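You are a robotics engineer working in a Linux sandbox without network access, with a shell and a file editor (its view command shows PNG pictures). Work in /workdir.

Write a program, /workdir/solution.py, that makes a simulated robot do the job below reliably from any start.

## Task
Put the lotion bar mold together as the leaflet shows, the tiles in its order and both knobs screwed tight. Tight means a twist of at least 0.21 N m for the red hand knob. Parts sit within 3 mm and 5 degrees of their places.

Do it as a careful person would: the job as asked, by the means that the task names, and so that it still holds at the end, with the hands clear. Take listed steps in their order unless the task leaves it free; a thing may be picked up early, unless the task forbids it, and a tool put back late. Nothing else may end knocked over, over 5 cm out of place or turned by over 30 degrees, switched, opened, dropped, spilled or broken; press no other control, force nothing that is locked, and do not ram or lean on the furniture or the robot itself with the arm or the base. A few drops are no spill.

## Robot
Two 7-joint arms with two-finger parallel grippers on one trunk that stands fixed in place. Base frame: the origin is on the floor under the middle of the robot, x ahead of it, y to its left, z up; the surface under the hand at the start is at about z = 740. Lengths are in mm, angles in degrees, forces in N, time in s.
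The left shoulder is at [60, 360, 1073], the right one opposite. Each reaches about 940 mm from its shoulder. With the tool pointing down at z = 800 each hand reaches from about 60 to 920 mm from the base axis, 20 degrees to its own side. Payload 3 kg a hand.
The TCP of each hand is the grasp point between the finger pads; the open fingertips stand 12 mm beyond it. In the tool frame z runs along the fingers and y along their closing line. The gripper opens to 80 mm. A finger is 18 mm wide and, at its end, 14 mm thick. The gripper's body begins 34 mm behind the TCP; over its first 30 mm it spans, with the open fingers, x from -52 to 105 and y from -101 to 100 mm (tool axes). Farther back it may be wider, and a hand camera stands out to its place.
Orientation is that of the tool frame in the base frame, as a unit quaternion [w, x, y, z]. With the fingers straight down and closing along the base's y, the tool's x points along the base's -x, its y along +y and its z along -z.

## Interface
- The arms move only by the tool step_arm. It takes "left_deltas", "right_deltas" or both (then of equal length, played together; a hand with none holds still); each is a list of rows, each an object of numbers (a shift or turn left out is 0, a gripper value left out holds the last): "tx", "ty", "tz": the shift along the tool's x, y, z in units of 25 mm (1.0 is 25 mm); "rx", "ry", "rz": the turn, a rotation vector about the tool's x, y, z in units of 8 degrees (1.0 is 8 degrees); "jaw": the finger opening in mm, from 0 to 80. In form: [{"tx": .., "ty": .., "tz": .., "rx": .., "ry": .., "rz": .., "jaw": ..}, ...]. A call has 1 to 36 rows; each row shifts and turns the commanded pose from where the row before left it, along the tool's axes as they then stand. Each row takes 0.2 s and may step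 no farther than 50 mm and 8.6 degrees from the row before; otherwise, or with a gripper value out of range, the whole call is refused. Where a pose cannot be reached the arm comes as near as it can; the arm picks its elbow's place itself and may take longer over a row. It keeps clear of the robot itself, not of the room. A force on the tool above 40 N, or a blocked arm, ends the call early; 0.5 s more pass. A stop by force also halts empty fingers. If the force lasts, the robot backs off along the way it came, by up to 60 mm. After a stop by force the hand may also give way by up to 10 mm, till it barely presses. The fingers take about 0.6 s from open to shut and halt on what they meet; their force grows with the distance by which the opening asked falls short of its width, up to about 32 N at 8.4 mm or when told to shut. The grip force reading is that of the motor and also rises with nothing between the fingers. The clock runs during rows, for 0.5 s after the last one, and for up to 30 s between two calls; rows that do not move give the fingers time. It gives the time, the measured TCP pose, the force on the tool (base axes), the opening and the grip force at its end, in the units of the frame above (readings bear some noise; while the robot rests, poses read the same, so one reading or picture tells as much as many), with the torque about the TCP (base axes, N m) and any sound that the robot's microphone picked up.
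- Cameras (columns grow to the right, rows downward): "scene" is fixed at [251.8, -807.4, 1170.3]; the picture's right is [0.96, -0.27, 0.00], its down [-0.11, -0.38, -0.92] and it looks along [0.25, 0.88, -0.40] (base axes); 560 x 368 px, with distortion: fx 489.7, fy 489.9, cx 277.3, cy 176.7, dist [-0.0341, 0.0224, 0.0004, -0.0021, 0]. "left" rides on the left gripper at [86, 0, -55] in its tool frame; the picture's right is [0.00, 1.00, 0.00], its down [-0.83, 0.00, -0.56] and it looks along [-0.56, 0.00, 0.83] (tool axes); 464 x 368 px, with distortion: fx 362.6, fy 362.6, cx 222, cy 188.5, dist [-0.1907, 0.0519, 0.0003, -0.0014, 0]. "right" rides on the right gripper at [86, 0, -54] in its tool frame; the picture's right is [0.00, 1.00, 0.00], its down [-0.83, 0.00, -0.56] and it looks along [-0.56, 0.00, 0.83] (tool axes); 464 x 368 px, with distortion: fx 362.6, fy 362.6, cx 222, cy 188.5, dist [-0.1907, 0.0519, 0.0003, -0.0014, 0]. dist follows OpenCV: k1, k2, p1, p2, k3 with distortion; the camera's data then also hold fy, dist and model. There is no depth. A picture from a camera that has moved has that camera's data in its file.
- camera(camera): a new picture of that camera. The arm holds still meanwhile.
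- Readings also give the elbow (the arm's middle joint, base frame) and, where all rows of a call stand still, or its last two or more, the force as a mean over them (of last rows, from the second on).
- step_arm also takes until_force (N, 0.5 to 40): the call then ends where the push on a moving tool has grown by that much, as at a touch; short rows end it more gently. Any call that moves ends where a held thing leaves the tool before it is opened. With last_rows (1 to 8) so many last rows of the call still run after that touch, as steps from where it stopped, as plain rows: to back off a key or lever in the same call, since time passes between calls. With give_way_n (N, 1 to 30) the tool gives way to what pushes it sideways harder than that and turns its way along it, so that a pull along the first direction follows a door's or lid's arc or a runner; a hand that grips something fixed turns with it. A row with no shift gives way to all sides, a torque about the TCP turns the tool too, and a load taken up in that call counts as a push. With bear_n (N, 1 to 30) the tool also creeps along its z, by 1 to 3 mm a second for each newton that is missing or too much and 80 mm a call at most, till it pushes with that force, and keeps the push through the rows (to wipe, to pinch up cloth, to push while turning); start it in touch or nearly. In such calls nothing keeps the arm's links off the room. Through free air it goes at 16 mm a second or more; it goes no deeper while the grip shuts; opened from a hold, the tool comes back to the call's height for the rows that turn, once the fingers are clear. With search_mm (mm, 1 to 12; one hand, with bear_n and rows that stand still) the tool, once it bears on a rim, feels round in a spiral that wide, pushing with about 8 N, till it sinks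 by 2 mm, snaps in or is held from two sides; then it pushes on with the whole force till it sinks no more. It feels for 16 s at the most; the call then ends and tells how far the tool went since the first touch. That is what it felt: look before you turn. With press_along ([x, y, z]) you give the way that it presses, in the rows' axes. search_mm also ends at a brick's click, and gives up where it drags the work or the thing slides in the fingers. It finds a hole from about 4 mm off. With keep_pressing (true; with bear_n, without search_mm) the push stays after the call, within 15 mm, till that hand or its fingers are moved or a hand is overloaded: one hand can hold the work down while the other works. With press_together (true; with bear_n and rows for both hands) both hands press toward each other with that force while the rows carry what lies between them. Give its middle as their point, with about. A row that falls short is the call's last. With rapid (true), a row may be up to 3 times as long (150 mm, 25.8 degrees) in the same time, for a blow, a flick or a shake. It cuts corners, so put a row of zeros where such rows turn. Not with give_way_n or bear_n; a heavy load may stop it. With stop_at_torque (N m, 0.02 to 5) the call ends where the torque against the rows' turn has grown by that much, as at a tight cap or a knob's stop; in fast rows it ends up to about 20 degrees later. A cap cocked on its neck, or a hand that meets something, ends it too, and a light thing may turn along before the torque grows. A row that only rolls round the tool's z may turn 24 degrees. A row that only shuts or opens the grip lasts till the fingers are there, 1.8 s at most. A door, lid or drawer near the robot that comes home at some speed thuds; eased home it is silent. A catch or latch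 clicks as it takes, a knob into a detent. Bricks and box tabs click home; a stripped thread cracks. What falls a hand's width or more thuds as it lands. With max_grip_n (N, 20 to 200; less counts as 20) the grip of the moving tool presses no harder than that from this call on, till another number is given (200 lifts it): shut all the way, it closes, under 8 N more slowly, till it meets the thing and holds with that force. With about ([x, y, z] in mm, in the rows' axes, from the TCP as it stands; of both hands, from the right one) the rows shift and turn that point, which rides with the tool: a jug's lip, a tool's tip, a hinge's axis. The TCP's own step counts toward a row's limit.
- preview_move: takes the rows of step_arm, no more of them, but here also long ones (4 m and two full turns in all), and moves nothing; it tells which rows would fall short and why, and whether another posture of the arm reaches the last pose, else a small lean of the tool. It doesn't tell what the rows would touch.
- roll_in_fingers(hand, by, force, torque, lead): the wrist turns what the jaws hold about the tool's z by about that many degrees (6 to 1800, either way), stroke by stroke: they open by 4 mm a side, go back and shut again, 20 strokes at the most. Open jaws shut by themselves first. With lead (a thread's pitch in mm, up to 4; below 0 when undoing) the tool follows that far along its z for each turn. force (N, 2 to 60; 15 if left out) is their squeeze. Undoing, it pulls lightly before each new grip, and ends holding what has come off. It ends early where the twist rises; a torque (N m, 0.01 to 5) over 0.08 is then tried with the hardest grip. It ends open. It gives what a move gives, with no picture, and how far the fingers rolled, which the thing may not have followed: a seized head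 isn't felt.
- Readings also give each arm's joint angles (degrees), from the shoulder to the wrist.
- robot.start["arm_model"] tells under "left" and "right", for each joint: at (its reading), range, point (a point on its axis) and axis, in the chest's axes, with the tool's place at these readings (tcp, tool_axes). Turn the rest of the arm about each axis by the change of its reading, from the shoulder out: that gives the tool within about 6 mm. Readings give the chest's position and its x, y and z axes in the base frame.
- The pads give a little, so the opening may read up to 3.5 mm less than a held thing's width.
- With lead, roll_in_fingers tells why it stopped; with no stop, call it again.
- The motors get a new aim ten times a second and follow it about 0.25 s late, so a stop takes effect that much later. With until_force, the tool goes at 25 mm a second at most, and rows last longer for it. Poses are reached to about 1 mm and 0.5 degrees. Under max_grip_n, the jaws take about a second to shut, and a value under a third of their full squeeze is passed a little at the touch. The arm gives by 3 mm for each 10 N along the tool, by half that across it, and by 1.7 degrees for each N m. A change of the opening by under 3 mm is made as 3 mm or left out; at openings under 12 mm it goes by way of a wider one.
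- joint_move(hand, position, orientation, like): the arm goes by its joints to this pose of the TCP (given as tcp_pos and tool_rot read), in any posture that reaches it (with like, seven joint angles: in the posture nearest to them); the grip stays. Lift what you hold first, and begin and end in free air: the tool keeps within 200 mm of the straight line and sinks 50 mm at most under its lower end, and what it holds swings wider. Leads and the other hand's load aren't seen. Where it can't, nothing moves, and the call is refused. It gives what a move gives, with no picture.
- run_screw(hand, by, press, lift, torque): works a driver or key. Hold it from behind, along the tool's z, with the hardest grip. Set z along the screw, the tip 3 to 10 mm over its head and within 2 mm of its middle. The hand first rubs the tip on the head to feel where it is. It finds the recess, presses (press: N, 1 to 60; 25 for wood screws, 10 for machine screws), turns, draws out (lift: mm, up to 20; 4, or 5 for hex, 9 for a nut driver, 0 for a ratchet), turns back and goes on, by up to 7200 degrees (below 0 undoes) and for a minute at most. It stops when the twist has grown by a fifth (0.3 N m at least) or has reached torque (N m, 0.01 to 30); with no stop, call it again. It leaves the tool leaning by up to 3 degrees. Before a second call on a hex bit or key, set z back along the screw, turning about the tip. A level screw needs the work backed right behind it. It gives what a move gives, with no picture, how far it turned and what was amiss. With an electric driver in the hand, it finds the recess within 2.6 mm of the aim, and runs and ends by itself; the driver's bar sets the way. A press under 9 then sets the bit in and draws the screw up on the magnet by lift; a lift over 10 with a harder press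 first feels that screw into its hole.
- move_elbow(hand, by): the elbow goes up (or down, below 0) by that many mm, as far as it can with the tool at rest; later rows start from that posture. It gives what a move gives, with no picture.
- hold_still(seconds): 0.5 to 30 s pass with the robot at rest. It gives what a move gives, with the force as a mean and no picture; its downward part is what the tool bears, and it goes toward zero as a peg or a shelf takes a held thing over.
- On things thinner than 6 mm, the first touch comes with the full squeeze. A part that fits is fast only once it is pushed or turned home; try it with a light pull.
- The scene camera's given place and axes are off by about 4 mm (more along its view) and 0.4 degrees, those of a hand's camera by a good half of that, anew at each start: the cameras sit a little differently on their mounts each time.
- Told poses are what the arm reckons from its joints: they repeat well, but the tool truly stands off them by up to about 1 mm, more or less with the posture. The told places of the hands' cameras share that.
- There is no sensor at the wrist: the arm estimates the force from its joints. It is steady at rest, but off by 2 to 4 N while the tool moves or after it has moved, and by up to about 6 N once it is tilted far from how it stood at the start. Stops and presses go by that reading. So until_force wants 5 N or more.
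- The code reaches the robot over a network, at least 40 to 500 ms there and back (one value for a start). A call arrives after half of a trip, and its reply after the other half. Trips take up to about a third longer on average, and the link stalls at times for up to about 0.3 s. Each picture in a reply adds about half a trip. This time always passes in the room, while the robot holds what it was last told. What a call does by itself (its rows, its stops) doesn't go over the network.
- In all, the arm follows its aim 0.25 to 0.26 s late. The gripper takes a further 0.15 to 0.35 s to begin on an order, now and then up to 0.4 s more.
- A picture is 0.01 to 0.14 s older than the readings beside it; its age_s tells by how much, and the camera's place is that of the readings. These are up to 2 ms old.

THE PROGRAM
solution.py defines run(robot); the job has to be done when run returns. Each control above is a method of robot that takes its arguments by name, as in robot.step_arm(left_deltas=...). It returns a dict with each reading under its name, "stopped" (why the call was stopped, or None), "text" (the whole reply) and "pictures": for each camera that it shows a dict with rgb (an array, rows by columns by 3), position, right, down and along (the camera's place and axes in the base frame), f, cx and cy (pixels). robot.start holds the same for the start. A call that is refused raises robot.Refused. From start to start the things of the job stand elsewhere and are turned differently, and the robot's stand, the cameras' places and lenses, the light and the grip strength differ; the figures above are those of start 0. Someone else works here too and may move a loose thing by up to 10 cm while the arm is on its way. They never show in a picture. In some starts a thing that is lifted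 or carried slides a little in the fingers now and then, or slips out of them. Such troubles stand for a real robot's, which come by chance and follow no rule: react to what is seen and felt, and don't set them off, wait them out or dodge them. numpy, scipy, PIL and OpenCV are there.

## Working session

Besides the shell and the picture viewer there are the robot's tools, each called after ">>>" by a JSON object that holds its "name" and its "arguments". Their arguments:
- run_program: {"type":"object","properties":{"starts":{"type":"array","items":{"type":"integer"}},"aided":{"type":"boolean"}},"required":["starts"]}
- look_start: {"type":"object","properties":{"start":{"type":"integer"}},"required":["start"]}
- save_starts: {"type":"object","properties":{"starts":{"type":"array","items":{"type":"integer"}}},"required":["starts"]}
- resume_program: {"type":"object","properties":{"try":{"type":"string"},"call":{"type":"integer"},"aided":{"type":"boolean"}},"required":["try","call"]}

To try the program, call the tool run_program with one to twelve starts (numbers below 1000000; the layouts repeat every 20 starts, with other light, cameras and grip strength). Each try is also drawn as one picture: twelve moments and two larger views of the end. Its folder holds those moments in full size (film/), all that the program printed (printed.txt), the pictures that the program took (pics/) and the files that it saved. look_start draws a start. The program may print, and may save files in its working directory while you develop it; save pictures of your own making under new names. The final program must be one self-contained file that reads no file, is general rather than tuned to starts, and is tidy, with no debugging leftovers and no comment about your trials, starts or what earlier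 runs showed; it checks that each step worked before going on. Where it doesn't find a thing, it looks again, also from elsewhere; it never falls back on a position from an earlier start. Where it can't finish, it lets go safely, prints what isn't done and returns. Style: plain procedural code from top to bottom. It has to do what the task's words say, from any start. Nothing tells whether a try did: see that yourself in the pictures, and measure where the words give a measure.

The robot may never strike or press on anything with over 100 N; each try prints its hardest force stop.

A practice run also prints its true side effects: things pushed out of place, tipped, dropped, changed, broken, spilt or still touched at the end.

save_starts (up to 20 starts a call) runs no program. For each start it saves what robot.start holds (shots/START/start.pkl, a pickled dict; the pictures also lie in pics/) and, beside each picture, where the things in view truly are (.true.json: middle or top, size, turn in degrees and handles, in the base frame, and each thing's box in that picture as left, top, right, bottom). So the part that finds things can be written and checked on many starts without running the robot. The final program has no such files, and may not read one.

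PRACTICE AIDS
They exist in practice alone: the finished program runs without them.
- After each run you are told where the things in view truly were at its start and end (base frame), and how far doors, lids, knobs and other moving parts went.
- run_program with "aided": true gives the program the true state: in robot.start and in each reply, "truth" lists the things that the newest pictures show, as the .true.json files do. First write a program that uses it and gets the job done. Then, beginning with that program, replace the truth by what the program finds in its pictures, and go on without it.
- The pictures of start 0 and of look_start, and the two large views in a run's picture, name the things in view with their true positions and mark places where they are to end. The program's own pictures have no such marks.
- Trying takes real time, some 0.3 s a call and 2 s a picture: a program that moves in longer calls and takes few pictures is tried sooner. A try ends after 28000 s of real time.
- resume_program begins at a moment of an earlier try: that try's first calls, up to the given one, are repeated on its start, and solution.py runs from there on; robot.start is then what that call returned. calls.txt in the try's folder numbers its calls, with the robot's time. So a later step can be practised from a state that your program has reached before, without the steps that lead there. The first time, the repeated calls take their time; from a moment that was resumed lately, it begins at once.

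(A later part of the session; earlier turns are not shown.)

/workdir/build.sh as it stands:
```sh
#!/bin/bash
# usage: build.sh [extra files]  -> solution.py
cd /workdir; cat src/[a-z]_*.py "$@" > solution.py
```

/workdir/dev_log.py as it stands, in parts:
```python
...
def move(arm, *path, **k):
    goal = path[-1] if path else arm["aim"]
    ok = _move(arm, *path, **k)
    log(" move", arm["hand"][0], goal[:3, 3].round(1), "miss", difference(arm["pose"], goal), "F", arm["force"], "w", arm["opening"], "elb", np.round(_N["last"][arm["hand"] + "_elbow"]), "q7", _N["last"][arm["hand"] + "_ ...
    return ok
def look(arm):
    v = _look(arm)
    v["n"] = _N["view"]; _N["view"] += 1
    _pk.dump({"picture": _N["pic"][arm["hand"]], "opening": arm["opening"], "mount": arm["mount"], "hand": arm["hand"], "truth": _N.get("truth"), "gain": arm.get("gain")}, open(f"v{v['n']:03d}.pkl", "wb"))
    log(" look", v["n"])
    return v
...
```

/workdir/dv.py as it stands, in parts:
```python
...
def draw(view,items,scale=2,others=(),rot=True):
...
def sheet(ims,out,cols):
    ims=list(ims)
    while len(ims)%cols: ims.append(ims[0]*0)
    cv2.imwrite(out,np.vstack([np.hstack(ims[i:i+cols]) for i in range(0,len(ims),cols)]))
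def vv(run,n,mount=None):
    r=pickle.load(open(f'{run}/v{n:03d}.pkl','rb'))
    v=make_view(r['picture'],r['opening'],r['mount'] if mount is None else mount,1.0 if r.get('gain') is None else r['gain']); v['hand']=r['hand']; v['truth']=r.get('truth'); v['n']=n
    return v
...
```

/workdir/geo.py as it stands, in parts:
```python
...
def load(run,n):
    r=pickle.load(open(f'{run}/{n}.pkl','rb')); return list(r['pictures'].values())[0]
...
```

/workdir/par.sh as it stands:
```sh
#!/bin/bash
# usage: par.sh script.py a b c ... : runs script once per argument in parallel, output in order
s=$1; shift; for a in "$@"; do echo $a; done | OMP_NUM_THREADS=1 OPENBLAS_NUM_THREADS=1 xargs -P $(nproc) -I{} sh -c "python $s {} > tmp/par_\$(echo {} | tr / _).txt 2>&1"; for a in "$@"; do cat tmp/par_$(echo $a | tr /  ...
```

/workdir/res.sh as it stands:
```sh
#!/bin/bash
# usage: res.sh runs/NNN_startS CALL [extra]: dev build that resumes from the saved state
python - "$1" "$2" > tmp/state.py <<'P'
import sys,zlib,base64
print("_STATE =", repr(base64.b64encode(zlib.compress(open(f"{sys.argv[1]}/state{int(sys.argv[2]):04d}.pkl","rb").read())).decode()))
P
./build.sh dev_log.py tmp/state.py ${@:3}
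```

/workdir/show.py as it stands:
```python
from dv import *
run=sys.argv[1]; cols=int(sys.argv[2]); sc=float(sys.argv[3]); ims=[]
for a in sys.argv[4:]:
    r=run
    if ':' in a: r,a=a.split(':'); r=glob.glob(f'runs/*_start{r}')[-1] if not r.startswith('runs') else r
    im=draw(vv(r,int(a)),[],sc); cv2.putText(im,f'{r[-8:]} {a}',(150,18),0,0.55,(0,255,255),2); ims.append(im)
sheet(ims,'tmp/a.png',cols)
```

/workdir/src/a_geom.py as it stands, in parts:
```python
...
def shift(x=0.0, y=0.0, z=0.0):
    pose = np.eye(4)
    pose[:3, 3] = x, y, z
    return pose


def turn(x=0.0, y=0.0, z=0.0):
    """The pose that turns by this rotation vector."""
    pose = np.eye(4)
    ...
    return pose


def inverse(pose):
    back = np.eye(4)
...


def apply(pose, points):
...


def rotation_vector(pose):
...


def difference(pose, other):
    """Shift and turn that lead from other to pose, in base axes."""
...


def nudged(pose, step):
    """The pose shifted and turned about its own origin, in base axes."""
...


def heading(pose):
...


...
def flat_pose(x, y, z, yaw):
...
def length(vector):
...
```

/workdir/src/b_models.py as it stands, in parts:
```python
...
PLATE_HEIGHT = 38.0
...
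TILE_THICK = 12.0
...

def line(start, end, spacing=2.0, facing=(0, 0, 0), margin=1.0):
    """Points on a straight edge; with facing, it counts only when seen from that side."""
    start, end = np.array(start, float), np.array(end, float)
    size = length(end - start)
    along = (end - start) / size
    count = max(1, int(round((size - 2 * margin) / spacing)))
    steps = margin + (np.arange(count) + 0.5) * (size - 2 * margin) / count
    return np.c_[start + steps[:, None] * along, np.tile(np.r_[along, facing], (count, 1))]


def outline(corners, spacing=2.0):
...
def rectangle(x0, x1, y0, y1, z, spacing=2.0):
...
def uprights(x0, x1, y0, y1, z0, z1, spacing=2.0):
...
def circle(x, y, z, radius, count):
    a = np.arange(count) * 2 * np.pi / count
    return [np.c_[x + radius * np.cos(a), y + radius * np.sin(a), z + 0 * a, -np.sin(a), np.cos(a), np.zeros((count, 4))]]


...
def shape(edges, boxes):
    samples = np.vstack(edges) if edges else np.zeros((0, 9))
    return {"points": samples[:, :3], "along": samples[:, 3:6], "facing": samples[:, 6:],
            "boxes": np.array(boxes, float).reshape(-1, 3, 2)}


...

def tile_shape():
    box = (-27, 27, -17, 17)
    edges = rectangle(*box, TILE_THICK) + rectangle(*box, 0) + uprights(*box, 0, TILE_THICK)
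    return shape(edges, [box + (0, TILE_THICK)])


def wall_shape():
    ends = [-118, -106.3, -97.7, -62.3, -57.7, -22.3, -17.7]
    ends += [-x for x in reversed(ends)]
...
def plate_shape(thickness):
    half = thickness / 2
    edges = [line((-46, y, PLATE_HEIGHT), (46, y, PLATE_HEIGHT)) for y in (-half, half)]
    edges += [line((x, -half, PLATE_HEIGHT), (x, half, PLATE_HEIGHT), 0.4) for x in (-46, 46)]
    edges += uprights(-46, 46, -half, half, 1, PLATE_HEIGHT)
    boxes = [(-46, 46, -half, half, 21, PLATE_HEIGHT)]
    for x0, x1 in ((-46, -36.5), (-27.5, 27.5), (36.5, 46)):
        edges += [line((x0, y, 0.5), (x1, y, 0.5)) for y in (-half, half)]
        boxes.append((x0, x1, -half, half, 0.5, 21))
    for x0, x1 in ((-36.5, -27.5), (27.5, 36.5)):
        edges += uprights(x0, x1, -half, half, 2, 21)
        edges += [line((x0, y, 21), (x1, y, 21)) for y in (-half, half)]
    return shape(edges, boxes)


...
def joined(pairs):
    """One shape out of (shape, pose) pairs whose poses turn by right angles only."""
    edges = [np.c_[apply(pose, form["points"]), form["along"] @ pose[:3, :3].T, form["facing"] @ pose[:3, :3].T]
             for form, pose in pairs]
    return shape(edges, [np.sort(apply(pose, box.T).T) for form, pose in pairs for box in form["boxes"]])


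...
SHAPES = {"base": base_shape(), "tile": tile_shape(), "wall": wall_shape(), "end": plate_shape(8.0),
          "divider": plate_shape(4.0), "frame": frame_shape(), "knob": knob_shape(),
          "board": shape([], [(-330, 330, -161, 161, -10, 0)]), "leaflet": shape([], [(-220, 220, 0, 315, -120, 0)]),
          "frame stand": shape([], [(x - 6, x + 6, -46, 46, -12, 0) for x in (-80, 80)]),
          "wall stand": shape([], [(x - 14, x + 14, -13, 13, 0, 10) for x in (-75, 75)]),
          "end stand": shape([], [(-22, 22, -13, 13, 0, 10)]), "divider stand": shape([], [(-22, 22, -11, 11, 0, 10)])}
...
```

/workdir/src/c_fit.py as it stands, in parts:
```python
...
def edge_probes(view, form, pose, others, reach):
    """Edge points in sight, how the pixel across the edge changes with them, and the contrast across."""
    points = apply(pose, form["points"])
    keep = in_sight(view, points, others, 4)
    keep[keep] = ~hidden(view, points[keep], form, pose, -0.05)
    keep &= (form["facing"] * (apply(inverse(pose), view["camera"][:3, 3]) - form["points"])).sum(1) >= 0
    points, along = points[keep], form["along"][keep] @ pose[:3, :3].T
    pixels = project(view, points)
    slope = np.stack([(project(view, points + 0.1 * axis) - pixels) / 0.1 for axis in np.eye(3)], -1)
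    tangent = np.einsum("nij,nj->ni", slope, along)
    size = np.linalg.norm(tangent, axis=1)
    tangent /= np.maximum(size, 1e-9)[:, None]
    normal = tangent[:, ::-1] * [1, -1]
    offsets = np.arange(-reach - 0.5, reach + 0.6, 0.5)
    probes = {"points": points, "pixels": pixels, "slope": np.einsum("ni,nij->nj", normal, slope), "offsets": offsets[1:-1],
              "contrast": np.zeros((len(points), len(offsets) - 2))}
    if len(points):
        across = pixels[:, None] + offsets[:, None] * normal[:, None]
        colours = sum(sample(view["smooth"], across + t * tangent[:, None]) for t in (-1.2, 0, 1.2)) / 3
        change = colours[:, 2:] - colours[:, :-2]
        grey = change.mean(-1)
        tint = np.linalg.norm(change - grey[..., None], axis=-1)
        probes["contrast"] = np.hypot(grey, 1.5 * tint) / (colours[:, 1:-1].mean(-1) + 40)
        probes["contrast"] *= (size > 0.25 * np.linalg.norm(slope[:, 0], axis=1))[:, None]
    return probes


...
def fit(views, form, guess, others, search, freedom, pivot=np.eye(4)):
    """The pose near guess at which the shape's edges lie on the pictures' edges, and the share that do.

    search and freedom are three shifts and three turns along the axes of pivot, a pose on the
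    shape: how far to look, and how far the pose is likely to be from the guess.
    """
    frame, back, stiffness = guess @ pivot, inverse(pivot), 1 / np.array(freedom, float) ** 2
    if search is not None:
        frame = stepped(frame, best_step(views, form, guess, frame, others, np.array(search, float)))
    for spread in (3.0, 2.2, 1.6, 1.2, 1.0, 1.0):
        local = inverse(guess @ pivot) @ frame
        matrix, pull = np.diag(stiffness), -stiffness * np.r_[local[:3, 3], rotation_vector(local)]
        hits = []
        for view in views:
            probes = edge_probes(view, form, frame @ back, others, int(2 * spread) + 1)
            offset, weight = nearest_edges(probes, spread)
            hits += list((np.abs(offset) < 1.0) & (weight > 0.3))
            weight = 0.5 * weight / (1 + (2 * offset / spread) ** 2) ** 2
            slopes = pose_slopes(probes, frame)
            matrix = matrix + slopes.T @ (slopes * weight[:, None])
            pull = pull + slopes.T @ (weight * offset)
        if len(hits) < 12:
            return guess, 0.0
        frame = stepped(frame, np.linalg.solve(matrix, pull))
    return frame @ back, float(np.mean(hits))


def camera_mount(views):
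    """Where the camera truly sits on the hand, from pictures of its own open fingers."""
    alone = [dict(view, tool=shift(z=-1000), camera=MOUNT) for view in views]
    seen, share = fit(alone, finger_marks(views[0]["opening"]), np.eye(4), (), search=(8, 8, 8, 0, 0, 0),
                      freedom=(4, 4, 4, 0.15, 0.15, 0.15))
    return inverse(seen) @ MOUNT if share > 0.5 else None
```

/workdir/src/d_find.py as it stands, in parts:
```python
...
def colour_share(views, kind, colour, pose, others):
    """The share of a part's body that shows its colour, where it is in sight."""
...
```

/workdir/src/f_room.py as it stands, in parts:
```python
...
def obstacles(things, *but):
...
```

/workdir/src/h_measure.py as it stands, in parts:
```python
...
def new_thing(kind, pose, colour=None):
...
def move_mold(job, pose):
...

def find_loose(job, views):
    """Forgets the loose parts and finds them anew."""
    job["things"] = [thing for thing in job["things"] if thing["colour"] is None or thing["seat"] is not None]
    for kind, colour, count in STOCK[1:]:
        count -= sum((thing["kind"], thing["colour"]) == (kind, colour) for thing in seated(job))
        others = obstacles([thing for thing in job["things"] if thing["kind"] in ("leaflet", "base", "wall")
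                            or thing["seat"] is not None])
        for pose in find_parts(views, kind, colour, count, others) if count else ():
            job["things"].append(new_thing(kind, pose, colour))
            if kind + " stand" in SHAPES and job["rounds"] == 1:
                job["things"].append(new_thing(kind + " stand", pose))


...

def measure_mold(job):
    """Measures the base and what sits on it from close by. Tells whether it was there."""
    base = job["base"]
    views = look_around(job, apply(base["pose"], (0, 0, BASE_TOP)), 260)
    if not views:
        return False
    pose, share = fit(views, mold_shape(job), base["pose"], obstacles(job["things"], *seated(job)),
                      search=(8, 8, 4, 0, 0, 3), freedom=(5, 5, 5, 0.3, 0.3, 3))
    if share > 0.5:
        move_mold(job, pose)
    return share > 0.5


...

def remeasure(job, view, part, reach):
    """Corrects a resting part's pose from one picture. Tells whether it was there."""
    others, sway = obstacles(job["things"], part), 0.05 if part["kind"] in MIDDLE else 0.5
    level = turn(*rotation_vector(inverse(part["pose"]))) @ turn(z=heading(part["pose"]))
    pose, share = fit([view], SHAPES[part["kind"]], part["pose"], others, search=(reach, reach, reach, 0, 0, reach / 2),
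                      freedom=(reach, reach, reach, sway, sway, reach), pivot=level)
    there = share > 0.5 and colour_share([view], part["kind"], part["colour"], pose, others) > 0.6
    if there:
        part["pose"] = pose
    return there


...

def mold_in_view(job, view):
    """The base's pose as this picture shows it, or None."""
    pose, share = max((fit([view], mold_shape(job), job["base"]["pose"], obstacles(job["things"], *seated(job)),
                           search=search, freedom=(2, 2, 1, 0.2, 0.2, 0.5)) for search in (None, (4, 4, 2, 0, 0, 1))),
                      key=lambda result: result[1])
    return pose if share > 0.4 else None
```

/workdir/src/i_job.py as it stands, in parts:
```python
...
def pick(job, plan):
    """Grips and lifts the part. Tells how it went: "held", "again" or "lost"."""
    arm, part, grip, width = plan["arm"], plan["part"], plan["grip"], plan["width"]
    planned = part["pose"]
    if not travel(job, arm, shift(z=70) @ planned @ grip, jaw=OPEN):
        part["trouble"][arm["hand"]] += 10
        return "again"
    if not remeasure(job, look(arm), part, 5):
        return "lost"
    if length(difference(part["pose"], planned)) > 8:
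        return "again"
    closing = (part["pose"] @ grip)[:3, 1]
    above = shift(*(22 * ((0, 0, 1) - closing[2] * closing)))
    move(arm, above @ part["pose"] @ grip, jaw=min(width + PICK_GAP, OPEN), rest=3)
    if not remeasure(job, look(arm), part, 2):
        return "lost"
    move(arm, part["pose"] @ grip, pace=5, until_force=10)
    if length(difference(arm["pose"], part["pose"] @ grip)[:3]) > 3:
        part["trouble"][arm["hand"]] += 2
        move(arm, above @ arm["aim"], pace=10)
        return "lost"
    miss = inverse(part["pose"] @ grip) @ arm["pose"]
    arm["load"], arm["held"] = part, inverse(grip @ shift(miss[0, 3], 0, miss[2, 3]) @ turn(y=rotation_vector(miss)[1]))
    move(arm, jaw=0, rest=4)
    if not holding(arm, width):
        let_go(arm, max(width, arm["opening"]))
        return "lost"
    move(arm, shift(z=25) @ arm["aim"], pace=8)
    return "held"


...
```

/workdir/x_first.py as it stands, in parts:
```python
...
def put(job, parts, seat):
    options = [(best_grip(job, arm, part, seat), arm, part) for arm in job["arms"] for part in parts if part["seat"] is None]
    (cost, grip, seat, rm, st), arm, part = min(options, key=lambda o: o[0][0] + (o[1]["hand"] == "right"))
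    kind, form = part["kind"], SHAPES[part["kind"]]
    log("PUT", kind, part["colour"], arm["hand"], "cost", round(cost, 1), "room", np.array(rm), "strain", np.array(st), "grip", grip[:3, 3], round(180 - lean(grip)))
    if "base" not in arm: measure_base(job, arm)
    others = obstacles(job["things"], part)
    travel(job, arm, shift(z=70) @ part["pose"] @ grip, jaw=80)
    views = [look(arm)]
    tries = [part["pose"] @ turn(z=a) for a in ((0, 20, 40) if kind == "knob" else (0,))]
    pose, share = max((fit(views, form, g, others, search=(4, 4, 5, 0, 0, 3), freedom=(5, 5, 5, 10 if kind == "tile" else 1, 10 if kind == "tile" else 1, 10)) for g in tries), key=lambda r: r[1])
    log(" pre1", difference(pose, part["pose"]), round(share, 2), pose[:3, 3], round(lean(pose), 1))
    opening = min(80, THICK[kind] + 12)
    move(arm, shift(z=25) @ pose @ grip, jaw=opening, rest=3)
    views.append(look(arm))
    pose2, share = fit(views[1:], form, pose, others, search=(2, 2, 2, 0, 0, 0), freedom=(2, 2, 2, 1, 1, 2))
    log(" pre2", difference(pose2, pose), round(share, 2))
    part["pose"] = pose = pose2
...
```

```bash
cd /workdir; sed -n '/^\[54 /,/^\[71 /p' runs/012_start10/log.txt | cut -c1-150 | sed 's/elb.*q7 [-0-9.]*//'; sed -n '/^\[209 /,/^\[218 /p' runs/012_start5/log.txt | cut -c1-150| sed 's/elb.*q7 [-0-9.]*//'; python show.py runs/012_start5 3 1 74 75 76 10:36 10:38 10:39
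```

```text
[54 86s]  move l [562.1 283.1 764.5] miss [ 0.04 -0.34 -0.    0.09  0.14 -0.  ] F [-0.1  0.  -0.7] w 64.4  {'pace': 5, 
[55 88s]  move l [562.2 282.9 764.5] miss [-0.28 -0.07 -0.1   0.12 -0.27 -0.  ] F [-1.9 -0.2  0.1] w 53.6  {'jaw': 0, '
[56 89s]  move l [562.  282.9 789.4] miss [ 0.16 -0.03 -0.25  0.06 -0.13 -0.  ] F [-2.1 -0.9  0.9] w 53.6  {'pace': 8} 
[56 89s] PICK -> held (0.1s)
[57 94s]  move l [564.5  21.2 801.9] miss [-0.9  -0.12  0.76 -0.19 -0.07  0.32] F [-0.5 -0.4  0.8] w 53.6  {} 
[58 94s]  look 21
[58 94s]    fit tile [21] [ 0.01 -0.29  0.09  0.    0.01  0.01] 0.69
[58 94s]    fit tile [21] [-0.   -1.18  0.25  0.    0.    0.  ] 0.82
[58 94s]    fit tile [21] [-0.01  0.28  0.12  0.94  0.01  0.01] 0.66
[58 94s]    fit tile [21] [ 0.   -1.28  1.47 -4.7   0.01  0.01] 0.96
[58 94s]    fit mold [21] [-0.06 -0.89 -0.31  0.03 -0.06 -0.2 ] 0.47
[58 94s]    fit mold [21] [-0.68 -0.88  0.14  0.07 -0.02  0.11] 0.64
[59 96s]  move l [563.4  22.1 797.5] miss [ 0.15  0.68  1.37  0.07 -0.14 -0.32] F [-1.8 -0.4  1. ] w 53.6  {'pace': 6}
[60 96s]  look 22
[60 96s]    fit tile [22] [0.01 0.31 0.29 0.   0.   0.  ] 0.96
[60 96s]    fit tile [22] [0.01 0.31 0.29 0.   0.   0.  ] 0.96
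[60 96s]    fit tile [22] [0.02 0.27 0.18 0.2  0.   0.  ] 0.96
[60 96s]    fit tile [22] [0.02 0.27 0.18 0.2  0.   0.  ] 0.96
[60 96s]    fit mold [22] [-0.1  -1.14  0.06  0.06 -0.04 -0.23] 0.59
[60 96s]    fit mold [22] [-0.14 -0.89  0.16  0.1  -0.02  0.14] 0.76
[60 96s] LINE_UP  left <[-40.   0.  20.] h90.0 l0.0> 54 -> <[563.4  21.2 783.2] h92.0 l174.9> (0.7s)
[61 98s]  move l [563.4  21.2 791.2] miss [-0.   -0.57 -0.15 -0.1  -0.11 -0.35] F [-0.8 -0.4  0.7] w 53.6  {'pace': 5}
[62 99s]  move l [563.4  21.2 781.2] miss [-0.   -0.57  4.55 -0.58  0.02  0.15] F [-1.1  0.8 -0.2] w 53.6  {'pace': 3,
[63 100s]  move l [563.4  20.7 781.2] miss [ 0.1   0.    4.45  0.17 -0.48 -0.02] F [-1.7 -1.   6.9] w 53.6  {'pace': 2
[64 102s]  move l [563.4  20.7 779. ] miss [ 0.15 -0.1   6.78  0.33 -0.16 -0.01] F [-3.6  1.5  2.6] w 53.6  {'pace': 2
[64 102s] PUSH_HOME left <[563.4  21.2 783.2] h92.0 l174.9> 5 -> 2.55 (0.0s)
[65 103s]  move l [563.4  21.2 800.2] miss [-0.4   0.73 -0.25  0.13  0.78 -0.15] F [ 0.5  1.  -0.5] w 53.6  {'pace': 6
[66 105s]  move l [564.4  21.1 800.1] miss [-0.05 -0.35  0.21  0.04  0.11 -0.03] F [-1.  -0.9 -0.6] w 53.6  {} 
[67 105s]  look 23
[67 105s]    fit tile [23] [ 0.   -0.1  -0.07 -0.   -0.   -0.  ] 0.97
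[67 105s]    fit tile [23] [ 0.   -0.1  -0.07 -0.   -0.   -0.  ] 0.97
[67 105s]    fit tile [23] [ 0.   -0.12 -0.02 -0.17 -0.   -0.  ] 0.96
[67 105s]    fit tile [23] [ 0.   -0.12 -0.02 -0.17 -0.   -0.  ] 0.96
[67 105s]    fit mold [23] [-0.77  0.21 -0.01  0.03 -0.02 -0.09] 0.42
[67 105s]    fit mold [23] [-0.88 -1.4   0.12  0.19  0.04  0.17] 0.85
[67 105s] LINE_UP  left <[-40.   0.  20.] h90.0 l0.0> 54 -> <[562.8  22.  783.3] h92.0 l174.9> (0.3s)
[68 107s]  move l [562.8  22.  791.3] miss [-0.1  -0.05 -0.23  0.08  0.38 -0.19] F [-1.2  0.2 -0.1] w 53.6  {'pace': 5
[69 108s]  move l [562.8  22.  781.3] miss [ 0.   -0.95  4.27 -0.3  -0.7   0.25] F [-1.4 -1.9  1.7] w 53.6  {'pace': 3
[70 109s]  move l [562.8  21.1 781.3] miss [0.5  0.   4.47 0.08 0.24 0.01] F [-4.2  0.1  9.8] w 53.6  {'pace': 2, 'unt
[71 111s]  move l [563.   21.1 779.1] miss [ 0.15  0.3   6.5  -0.04  0.2   0.01] F [-1.2 -1.3  1.2] w 53.6  {'pace': 2
[209 381s]  move r [ 540.7 -184.1  809. ] miss [-0.27 -0.05 -0.59  0.01  0.24  0.04] F [-0.1  0.   0.9] w 3.5  {'pace'
[209 381s] PICK -> held (0.2s)
[210 385s]  move r [510.2  82.  851.1] miss [ 0.13  0.14  0.57  0.32 -0.28  0.43] F [-1.4  0.2  0.2] w 3.5  {} 
[211 385s]  look 66
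[211 385s]    fit divider [66] [ 1.83  0.12 -1.49 -0.   -0.   -0.07] 0.73
[211 385s]    fit divider [66] [ 0.67  0.1  -2.28 -0.01 -0.   -0.05] 0.83
[211 385s]    fit divider [66] [ 2.73  0.12 -0.72 -0.   -2.52 -0.07] 0.81
[211 385s]    fit divider [66] [ 2.73  0.12 -0.73 -0.   -2.53 -0.07] 0.81
[211 385s]    fit mold [66] [-0.07  0.37 -0.85  0.07  0.02  0.01] 0.56
[211 385s]    fit mold [66] [ 0.05  0.27 -1.15 -0.08 -0.1  -0.  ] 0.59
[211 385s] LINE_UP  right <[-20.   0.  20.] h90.0 l0.0> 4 -> <[509.9  82.  802.2] h-178.5 l179.9> (0.7s)
[212 388s]  move r [509.9  82.  843.2] miss [ 0.56  0.41  0.07 -0.28 -0.02 -0.19] F [ 0.3 -0.4  1.4] w 3.5  {'pace': 5}
[213 390s]  move r [509.9  82.  800.2] miss [ 1.26  0.41 23.47 -0.28 -0.02 -0.19] F [-0.7  0.   1.8] w 3.5  {'pace': 3,
[214 392s]  move r [511.1  82.4 800.2] miss [-0.3  -0.3  23.47  0.    0.    0.  ] F [-0.1 -0.5  2.4] w 3.5  {'pace': 2,
[215 393s]  move r [510.8  82.1 800.2] miss [ 0.2   0.2  23.47  0.    0.    0.  ] F [-0.2 -1.2  1.2] w 3.5  {'pace': 2,
[215 393s] PUSH_HOME right <[509.9  82.  802.2] h-178.5 l179.9> 38 -> 21.47 (0.0s)
[216 395s]  move r [511.   82.3 823.7] miss [-0.7  -0.5  -0.3   0.34  0.12  0.  ] F [-0.2 -0.8  0.9] w 10.3  {'jaw': 10
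[217 397s]  move r [510.7  82.  858.5] miss [-0.55 -0.55  0.15  0.17  0.06  0.  ] F [-0.1 -2.1  0.1] w 10.3  {'pace': 1
[218 397s]  look 67
```

View /workdir/tmp/a.png

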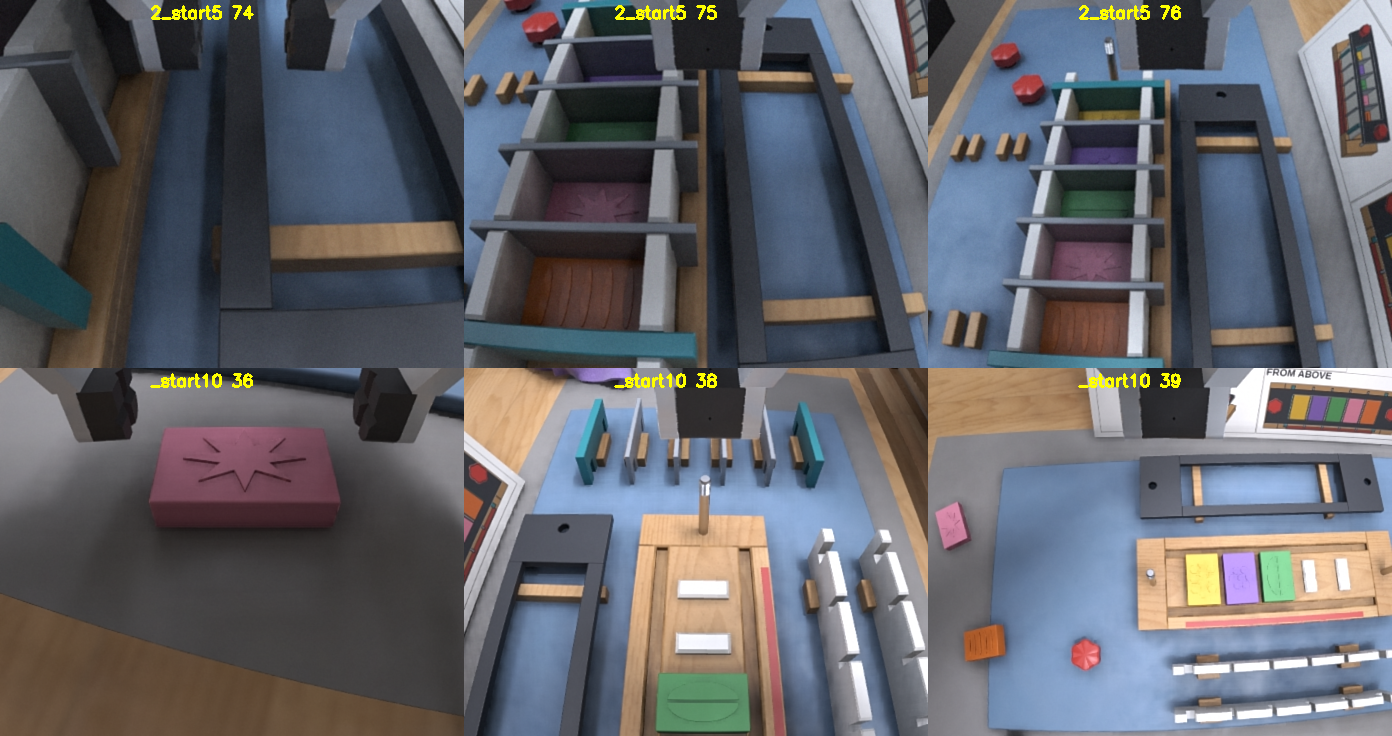

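```bash
cd /workdir
python - <<'E'
import json,glob
d=json.load(open(glob.glob('/workdir/shots/5/pics/*left.true.json')[0])); d=d if isinstance(d,list) else d['things']
print(d[0]); print(d[-1])
p='src/b_models.py'; s=open(p).read()
s=s.replace('''def line(start, end, spacing=2.0, facing=(0, 0, 0), margin=1.0):
    """Points on a straight edge; with facing, it counts only when seen from that side."""''','''def line(start, end, spacing=2.0, facing=(0, 0, 0), also=(0, 0, 0), margin=1.0):
    """Points on a straight edge; it counts only when seen from the sides facing and also."""''')
s=s.replace("np.tile(np.r_[along, facing], (count, 1))","np.tile(np.r_[along, facing, also], (count, 1))")
s=s.replace("np.zeros((count, 4))]]","np.zeros((count, 7))]]")
s=s.replace('''    samples = np.vstack(edges) if edges else np.zeros((0, 9))
    return {"points": samples[:, :3], "along": samples[:, 3:6], "facing": samples[:, 6:],''','''    samples = np.vstack([np.zeros((0, 12))] + [np.pad(edge, ((0, 0), (0, 12 - edge.shape[1]))) for edge in edges])
    return {"points": samples[:, :3], "along": samples[:, 3:6], "facing": samples[:, 6:9], "also": samples[:, 9:],''')
s=s.replace("np.zeros((count, 7))]]","0 * a]]")
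s=s.replace('''def tile_shape():
    box = (-27, 27, -17, 17)
    edges = rectangle(*box, TILE_THICK) + rectangle(*box, 0) + uprights(*box, 0, TILE_THICK)
    return shape(edges, [box + (0, TILE_THICK)])
''','''def tile_shape():
    """A tile's edges are rounded, so they count only where they make its outline."""
    half, middle, edges = np.array([27, 17, TILE_THICK / 2]) - 0.2, np.array([0, 0, TILE_THICK / 2]), []
    for (first, second, along), a, b in itertools.product(itertools.permutations(np.eye(3)), (-1, 1), (-1, 1)):
        centre = middle + half * (a * first + b * second)
        edges.append(line(centre - half * along, centre + half * along, 2.0, a * first, -b * second))
    return shape(edges, [np.c_[middle - half, middle + half].ravel()])
''')
s=s.replace('''    edges = [np.c_[apply(pose, form["points"]), form["along"] @ pose[:3, :3].T, form["facing"] @ pose[:3, :3].T]
             for form, pose in pairs]
    return shape(edges, [np.sort(apply(pose, box.T).T) for''','''    edges = [np.hstack([apply(pose, form["points"])] + [form[key] @ pose[:3, :3].T for key in ("along", "facing", "also")])
             for form, pose in pairs]
    return shape(edges, [np.sort(apply(pose, box.T).T) for''')
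open(p,'w').write(s)
p='src/c_fit.py'; s=open(p).read()
s=s.replace('''    keep &= (form["facing"] * (apply(inverse(pose), view["camera"][:3, 3]) - form["points"])).sum(1) >= 0
''','''    sight = apply(inverse(pose), view["camera"][:3, 3]) - form["points"]
    keep &= ((form["facing"] * sight).sum(1) >= 0) & ((form["also"] * sight).sum(1) >= 0)
''')
s=s.replace("weight = 0.5 * weight /","weight = 0.1 * weight /").replace("freedom=(4, 4, 4, 0.15, 0.15, 0.15))","freedom=(9, 9, 9, 0.33, 0.33, 0.33))")
open(p,'w').write(s)
E
cat >> dv.py <<'E'
def fits(run):
    f=open(run+'/fits.pkl','rb'); out=[]
    while True:
        try: out.append(pickle.load(f))
        except EOFError: return out
def form_of(k): return SHAPES[k]
def state(run,call): return pickle.load(open(f'{run}/state{call:04d}.pkl','rb'))[1]
E
cat > t_z.py <<'E'
from dv import *
for run in ('runs/012_start5','runs/012_start10'):
    F=fits(run); seen=set()
    for ns,kind,guess,r,oth,k in F:
        if k.get('freedom')==(3, 0.12, 3, 0.1, 0.04, 0.1) and ns[0] not in seen:
            seen.add(ns[0]); v=vv(run,ns[0]); others=[(SHAPES[a],p) for a,p in oth]; out=[]
            for search,fr in ((None,(.4,.2,.6,.15,.4,.15)),((0,0,10,0,0,0),(.6,.2,6,.15,.5,.15)),((5,0,10,0,10,0),(4,.2,6,.15,8,.15))):
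                p,sh=fit([v],SHAPES[kind],guess,others,search,fr,k['pivot'])
                l=inverse(guess@k['pivot'])@p@k['pivot']
                out.append(f"{l[:3,3].round(1)} {rotation_vector(l)[1]:.1f} {sh:.2f}")
            print(ns[0],kind,' | '.join(out))
E
python t_z.py
```

```text
{'name': 'mold base', 'centre': [510.0, 61.0, 790.0], 'size': [300.0, 100.0, 79.0], 'yaw': -88.0, 'tilt': 0, 'foot_top_z': [750.0, 829.0], 'box': [-34, 20, 154, 125]}
{'name': 'red hand knob', 'centre': [414.0, 210.0, 760.0], 'size': [32.0, 32.0, 19.0], 'yaw': -88.0, 'tilt': 0, 'foot_top_z': [750.0, 769.0], 'box': [119, -23, 152, -3]}
14 tile [-0.   0.  -0.2] 0.0 0.95 | [ 0.   0.  -0.3] 0.0 0.98 | [ 0.2  0.  -0.4] 0.9 0.98
20 tile [ 0.1 -0.   0. ] -0.0 0.78 | [ 0.2 -0.  -0.1] -0.0 0.89 | [ 0.8  0.  -0.5] 0.5 1.00
26 tile [-0.  -0.  -0.2] -0.0 0.91 | [ 0.1  0.  -0.4] 0.0 0.93 | [ 0.3  0.  -0.6] 0.5 0.99
32 tile [-0.   0.  -0.1] 0.0 0.94 | [-0.   0.  -0.1] 0.0 0.96 | [ 0.   0.  -0.2] 0.3 1.00
38 tile [-0.1  0.  -0.3] 0.0 1.00 | [ 0.1  0.  -0.5] 0.0 1.00 | [ 0.1  0.  -0.5] 0.4 1.00
42 wall [-0.1  0.1 -0.1] 0.1 0.74 | [-0.1  0.1 -0.4] 0.0 0.82 | [ 0.7  0.1 -0.2] 1.1 0.99
46 wall [0.1 0.1 0.1] -0.1 0.72 | [0.  0.1 0.3] -0.0 0.68 | [0.9 0.1 0.1] 0.9 0.97
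50 end [-0.1  0.1 -0.1] 0.1 0.83 | [ 0.1  0.2 -0.7] -0.0 0.96 | [-0.2  0.1 -1.3] 0.3 0.85
54 end [-0.   0.1  0. ] -0.0 0.77 | [-0.   0.1  0.7] -0.0 1.00 | [-0.3  0.1  0.5] -0.6 1.00
58 divider [-0.  0. -0.] -0.0 0.51 | [0.  0.1 2.4] -0.0 0.66 | [-0.6  0.1  0.6] -1.3 0.72
62 divider [ 0.   0.1 -0. ] 0.0 0.83 | [ 0.   0.1 -2.1] 0.0 0.95 | [ 0.2  0.1 -1.6] 0.7 0.96
66 divider [0.  0.1 0. ] -0.0 0.48 | [0.  0.1 2.6] -0.0 0.61 | [-0.5  0.1  1.1] -1.0 0.78
70 divider [ 0.  0. -0.] 0.0 0.44 | [ 0.   0.  -0.8] 0.0 0.48 | [-1.3  0.1 -1.7] 3.7 0.89
71 divider [ 0.  0. -0.] 0.0 0.99 | [ 0.  0. -0.] -0.0 0.99 | [ 0.2  0.  -0. ] 0.2 0.96
14 tile [ 0. -0.  0.] 0.0 0.13 | [0.  0.  3.8] -0.0 0.32 | [0.6 0.  2.9] -6.8 0.96
15 tile [ 0.1 -0.   0.2] 0.0 0.52 | [ 0.  -0.   1.1] 0.0 0.43 | [0.4 0.  0.1] 3.6 0.99
21 tile [-0.   0.  -0.2] -0.0 0.43 | [-0.1  0.  -0.9] 0.0 0.99 | [-0.   0.  -0.7] 1.7 1.00
22 tile [ 0.1 -0.   0.3] -0.0 0.64 | [ 0.  -0.   0.4] -0.0 0.62 | [0.8 0.  0.8] 6.1 1.00
23 tile [ 0.1 -0.   0.2] -0.0 0.72 | [ 0.1 -0.   0.2] -0.0 0.74 | [0.4 0.  1.1] 6.1 1.00
24 tile [ 0.1 -0.   0.2] -0.0 0.69 | [ 0.1 -0.   0.3] -0.0 0.68 | [0.5 0.  1. ] 5.8 1.00
30 tile [-0.  -0.  -0.2] 0.0 0.46 | [-0.3  0.  -1. ] 0.0 0.88 | [-0.6  0.  -0.5] 0.9 0.99
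31 tile [-0.2 -0.  -0.5] 0.0 0.96 | [-0.   0.  -0.7] 0.0 1.00 | [ 0.   0.  -0.6] 1.0 0.97
```

```bash
cd /workdir; cat > t_z.py <<'E'
from dv import *
ims=[]
for run,n in (('runs/012_start10',14),('runs/012_start10',21),('runs/012_start5',42),('runs/012_start5',58),('runs/012_start5',66),('runs/012_start5',70)):
    ns,kind,guess,r,oth,k=[f for f in fits(run) if f[0]==[n]][0]
    v=vv(run,n); v['rgb']=255*(v['rgb']/255)**0.7
    im=draw(v,[(SHAPES[kind],guess)],2); 
    im=np.pad(im[:330,150:780],((0,406),(0,0),(0,0))) if kind=='tile' else im[:,330:630]
    ims.append(im)
cv2.imwrite('tmp/a.png',np.hstack([np.vstack([ims[0][:368],ims[1][:368]])]+ims[2:]))
E
python t_z.py
```

```text
(no output)
```

View /workdir/tmp/a.png

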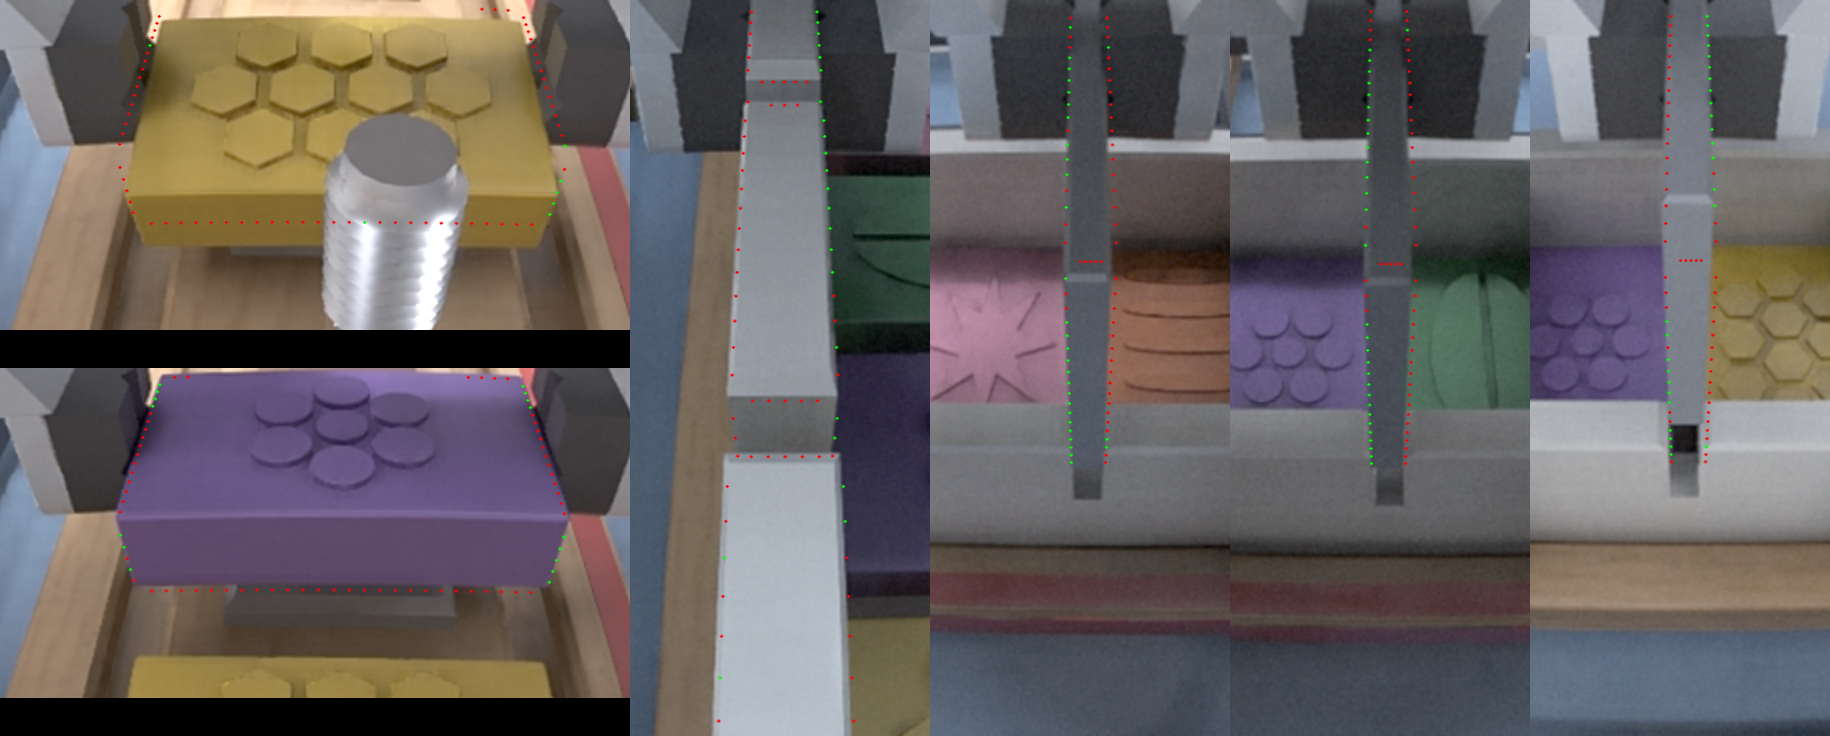

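```bash
cd /workdir; python - <<'E'
p='src/b_models.py'; s=open(p).read()
s=s.replace('''    half = thickness / 2
    edges = [line((-46, y, PLATE_HEIGHT), (46, y, PLATE_HEIGHT)) for y in (-half, half)]
    edges += [line((x, -half, PLATE_HEIGHT), (x, half, PLATE_HEIGHT), 0.4) for x in (-46, 46)]
    edges += uprights(-46, 46, -half, half, 1, PLATE_HEIGHT)
''','''    """Seen end on, only the short edges tell where a plate is along its length, so they get many points."""
    half = thickness / 2
    edges = [line((-46, y, PLATE_HEIGHT), (46, y, PLATE_HEIGHT), 3) for y in (-half, half)]
    edges += [line((x, -half, z), (x, half, z), thickness / 30, margin=0.7) for x in (-46, 46) for z in (0.2, PLATE_HEIGHT)]
    edges += uprights(-46, 46, -half, half, 1, PLATE_HEIGHT, 3)
''')
open(p,'w').write(s)
E
cat > t_z.py <<'E'
from dv import *
run='runs/012_start5'; F=fits(run); ims=[]
T={'wall':[(372,58),(418,59)],'end':[(627,-180),(412,-186)],'divider':[(584,-182),(541,-183),(498,-184),(455,-185)]}
for i,(ns,kind,guess,r,oth,k) in enumerate(F):
    if kind in T and k.get('freedom',(0,))[0]==5 and len(ns)==1:
        others=[(SHAPES[a],p) for a,p in oth]; vs=[vv(run,ns[0]),vv(run,ns[0]+1)]
        t=min(T[kind],key=lambda t:length(guess[:2,3]-t)); t=np.r_[t,750]
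        g=flat_pose(*guess[:3,3],heading(guess))
        p1,s1=fit(vs[:1],SHAPES[kind],g,others,(6,6,6,0,0,2.5),(5,5,5,.5,.2,3))
        p2,s2=fit(vs,SHAPES[kind],p1,others,(2,2,2,0,0,0),(2,2,2,.3,.1,1))
        p3,s3=fit(vs,SHAPES[kind],p1,others,(2,2,2,0,0,0),(2,2,2,3,3,1))
        print(ns,kind,'survey',guess[:3,3]-t,'old',r[0][:3,3]-t,'new',p1[:3,3]-t,round(s1,2),p2[:3,3]-t,round(s2,2),'free',rotation_vector(inverse(p2)@p3),round(s3,2))
        if ns[0] in (40,56,68):
            for v in vs: v['rgb']=255*(v['rgb']/255)**0.7; ims.append(draw(v,[(SHAPES[kind],p2)],2)[:,330:630])
sheet(ims,'tmp/a.png',6)
E
python t_z.py
```

```text
[40] wall survey [ 0.08 -0.92  0.23] old [ 0.39 -0.07 -0.26] new [ 0.36  0.01 -0.35] 0.95 [ 0.43 -0.02  0.04] 0.76 free [-0.01 -0.41 -0.01] 0.8
[44] wall survey [ 0.29 -1.    0.64] old [ 0.9  -0.41 -0.27] new [ 0.65 -0.39 -0.27] 0.93 [ 0.66 -0.46  0.08] 0.93 free [ 0.2  -0.2   0.01] 0.94
[48] end survey [ 0.03 -0.87  1.32] old [-0.51  0.95  0.13] new [0.12 1.05 0.06] 0.81 [-0.11  0.43  0.73] 0.64 free [ 0.05 -0.24  0.03] 0.67
[52] end survey [ 0.74 -1.43  0.94] old [ 0.52 -0.89  4.08] new [-0.13  0.16  3.21] 0.81 [-0.14  0.53  1.57] 0.87 free [-0.19 -0.81 -0.05] 0.97
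[56] divider survey [ 0.43 -0.25  1.69] old [-0.07 -0.81  7.43] new [-0.16 -0.16  5.04] 0.79 [-0.16 -0.27  5.14] 0.82 free [-0.17 -0.13  0.05] 0.88
[60] divider survey [ 0.75 -0.32  1.02] old [ 1.21  0.47 -0.22] new [0.57 0.64 0.03] 0.8 [0.2  0.64 0.12] 0.82 free [ 0.15 -0.15 -0.02] 0.84
[64] divider survey [ 0.4  -0.81  2.5 ] old [ 0.17 -0.93  7.07] new [-0.09 -0.67  6.8 ] 0.76 [-0.22 -0.64  6.85] 0.72 free [-0.08 -0.16 -0.03] 0.72
[68] divider survey [-0.68 -0.8   1.33] old [-0.44 -3.78 -0.59] new [0.14 1.17 0.33] 0.99 [0.05 0.67 0.07] 0.75 free [-0.02 -0.51 -0.01] 0.85
```

View /workdir/tmp/a.png

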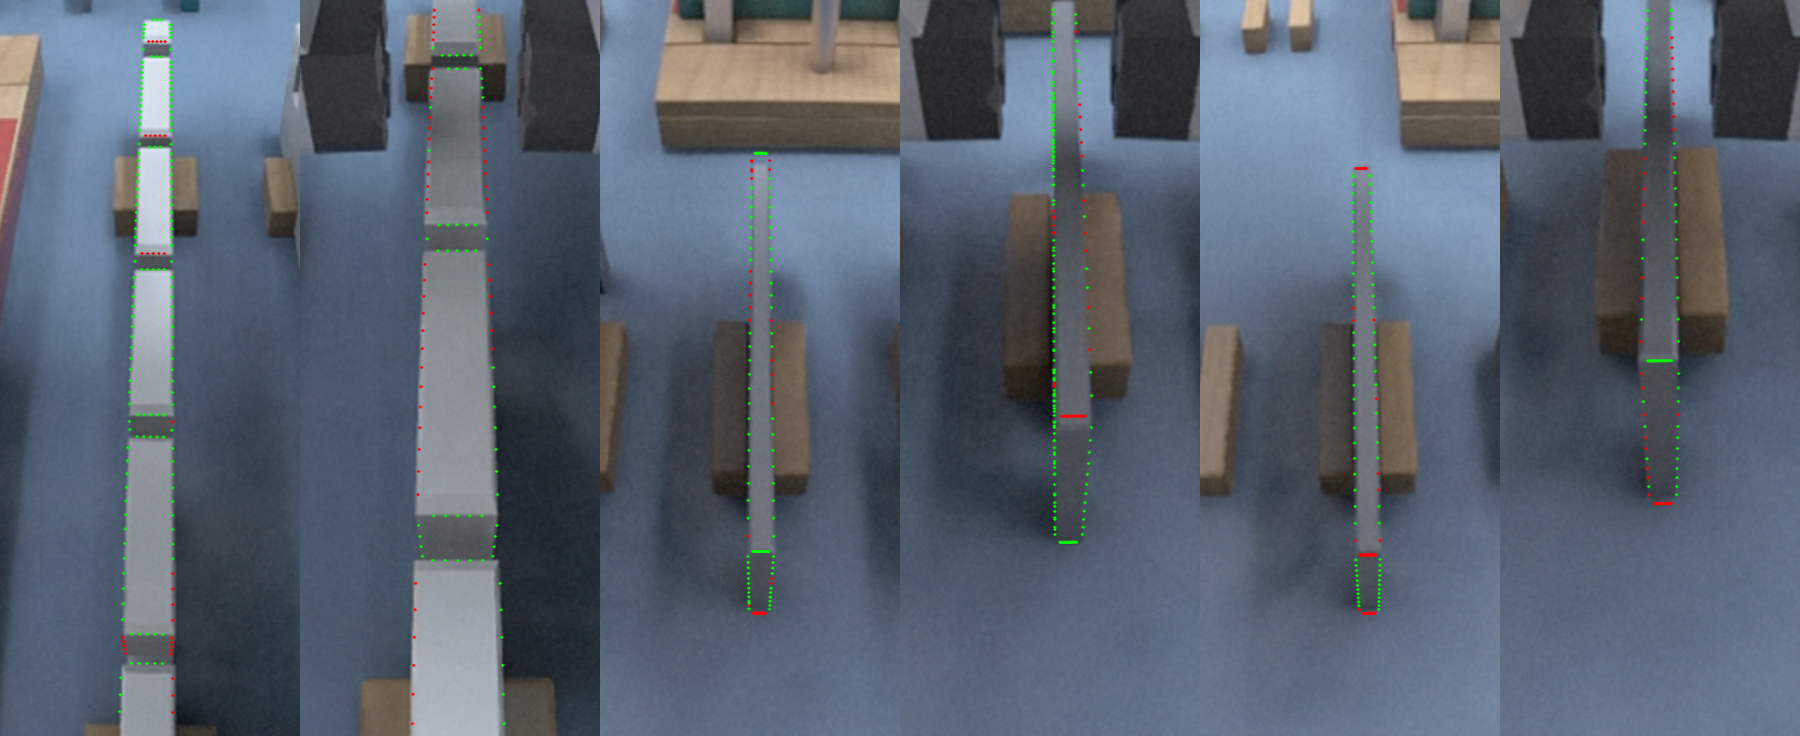

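```bash
cd /workdir; python - <<'E'
p='src/h_measure.py'; s=open(p).read()
i=s.index('def remeasure('); j=s.index('def mold_in_view(')
s=s[:i]+'''def remeasure(job, views, part, reach):
    """Corrects a resting part's place on its level. Tells whether it was there."""
    others = obstacles(job["things"], part)
    level = turn(*rotation_vector(inverse(part["pose"]))) @ turn(z=heading(part["pose"]))
    pose, share = fit(views, SHAPES[part["kind"]], part["pose"], others, search=(reach, reach, 1, 0, 0, reach / 2),
                      freedom=(reach, reach, 0.7, 0.2, 0.1, reach), pivot=level)
    there = share > 0.5 and colour_share(views, part["kind"], part["colour"], pose, others) > 0.6
    if there:
        part["pose"] = pose
    return there


def measure_load(job, arm, view):
    """Corrects the held part's pose in the hand. Tells whether it is still there."""
    part, results = arm["load"], []
    others, pads = obstacles(job["things"], part), inverse(arm["held"]) @ shift(z=5)
    for search, freedom in ((None, (0.6, 0.25, 0.6, 0.15, 0.4, 0.15)), ((2, 0, 10, 0, 12, 0), (1.5, 0.25, 6, 0.15, 8, 0.15))):
        pose, share = fit([view], SHAPES[part["kind"]], view["tool"] @ arm["held"], others, search, freedom, pads)
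        results.append((share * colour_share([view], part["kind"], part["colour"], pose, others), pose))
    (score, pose), (slid_score, slid) = results
    slide = difference(slid @ pads, pose @ pads)
    if slid_score > score + 0.1 and (length(slide[:3]) > 1.2 or length(slide[3:]) > 2 or score < 0.5):
        score, pose = slid_score, slid
    if score > 0.3:
        part["pose"], arm["held"] = pose, inverse(view["tool"]) @ pose
    return score > 0.3


'''+s[j:]
s=s.replace('''    return pose if share > 0.4 else None
''','''    if share < 0.4:
        return None
    step = difference(pose, job["base"]["pose"])
    move_mold(job, nudged(job["base"]["pose"], step * (1, 1, 0, 0, 0, 1)))
    return pose
''')
s=s.replace('''            job["things"].append(new_thing(kind, pose, colour))
''','''            if kind in ("wall", "end", "divider"):
                pose = flat_pose(*pose[:2, 3], job["base"]["pose"][2, 3], heading(pose))
            job["things"].append(new_thing(kind, pose, colour))
''')
open(p,'w').write(s)
p='src/i_job.py'; s=open(p).read()
s=s.replace('''    if not remeasure(job, look(arm), part, 5):''','''    views = [look(arm)]
    if not remeasure(job, views, part, 5):''')
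s=s.replace('''    if not remeasure(job, look(arm), part, 2):''','''    if not remeasure(job, views + [look(arm)], part, 1.5):''')
s=s.replace('''    find_loose(job, views)
    measure_mold(job)
''','''    measure_mold(job)
    find_loose(job, views)
''')
s=s.replace('''    move(arm, shift(z=25) @ arm["aim"], pace=8)
    return "held"''','''    move(arm, shift(z=25) @ arm["aim"], pace=8)
    if part["kind"] == "frame": measure_load(job, arm, look(arm)); move(arm, shift(z=25) @ arm["aim"], pace=8); measure_load(job, arm, look(arm))
    return "held"''')
open(p,'w').write(s)
E
ls runs/012_start5/state*; ./res.sh runs/012_start5 236
```

```text
runs/012_start5/state0022.pkl
runs/012_start5/state0041.pkl
runs/012_start5/state0059.pkl
runs/012_start5/state0077.pkl
runs/012_start5/state0095.pkl
runs/012_start5/state0113.pkl
runs/012_start5/state0127.pkl
runs/012_start5/state0141.pkl
runs/012_start5/state0156.pkl
runs/012_start5/state0170.pkl
runs/012_start5/state0186.pkl
runs/012_start5/state0201.pkl
runs/012_start5/state0218.pkl
runs/012_start5/state0236.pkl
```

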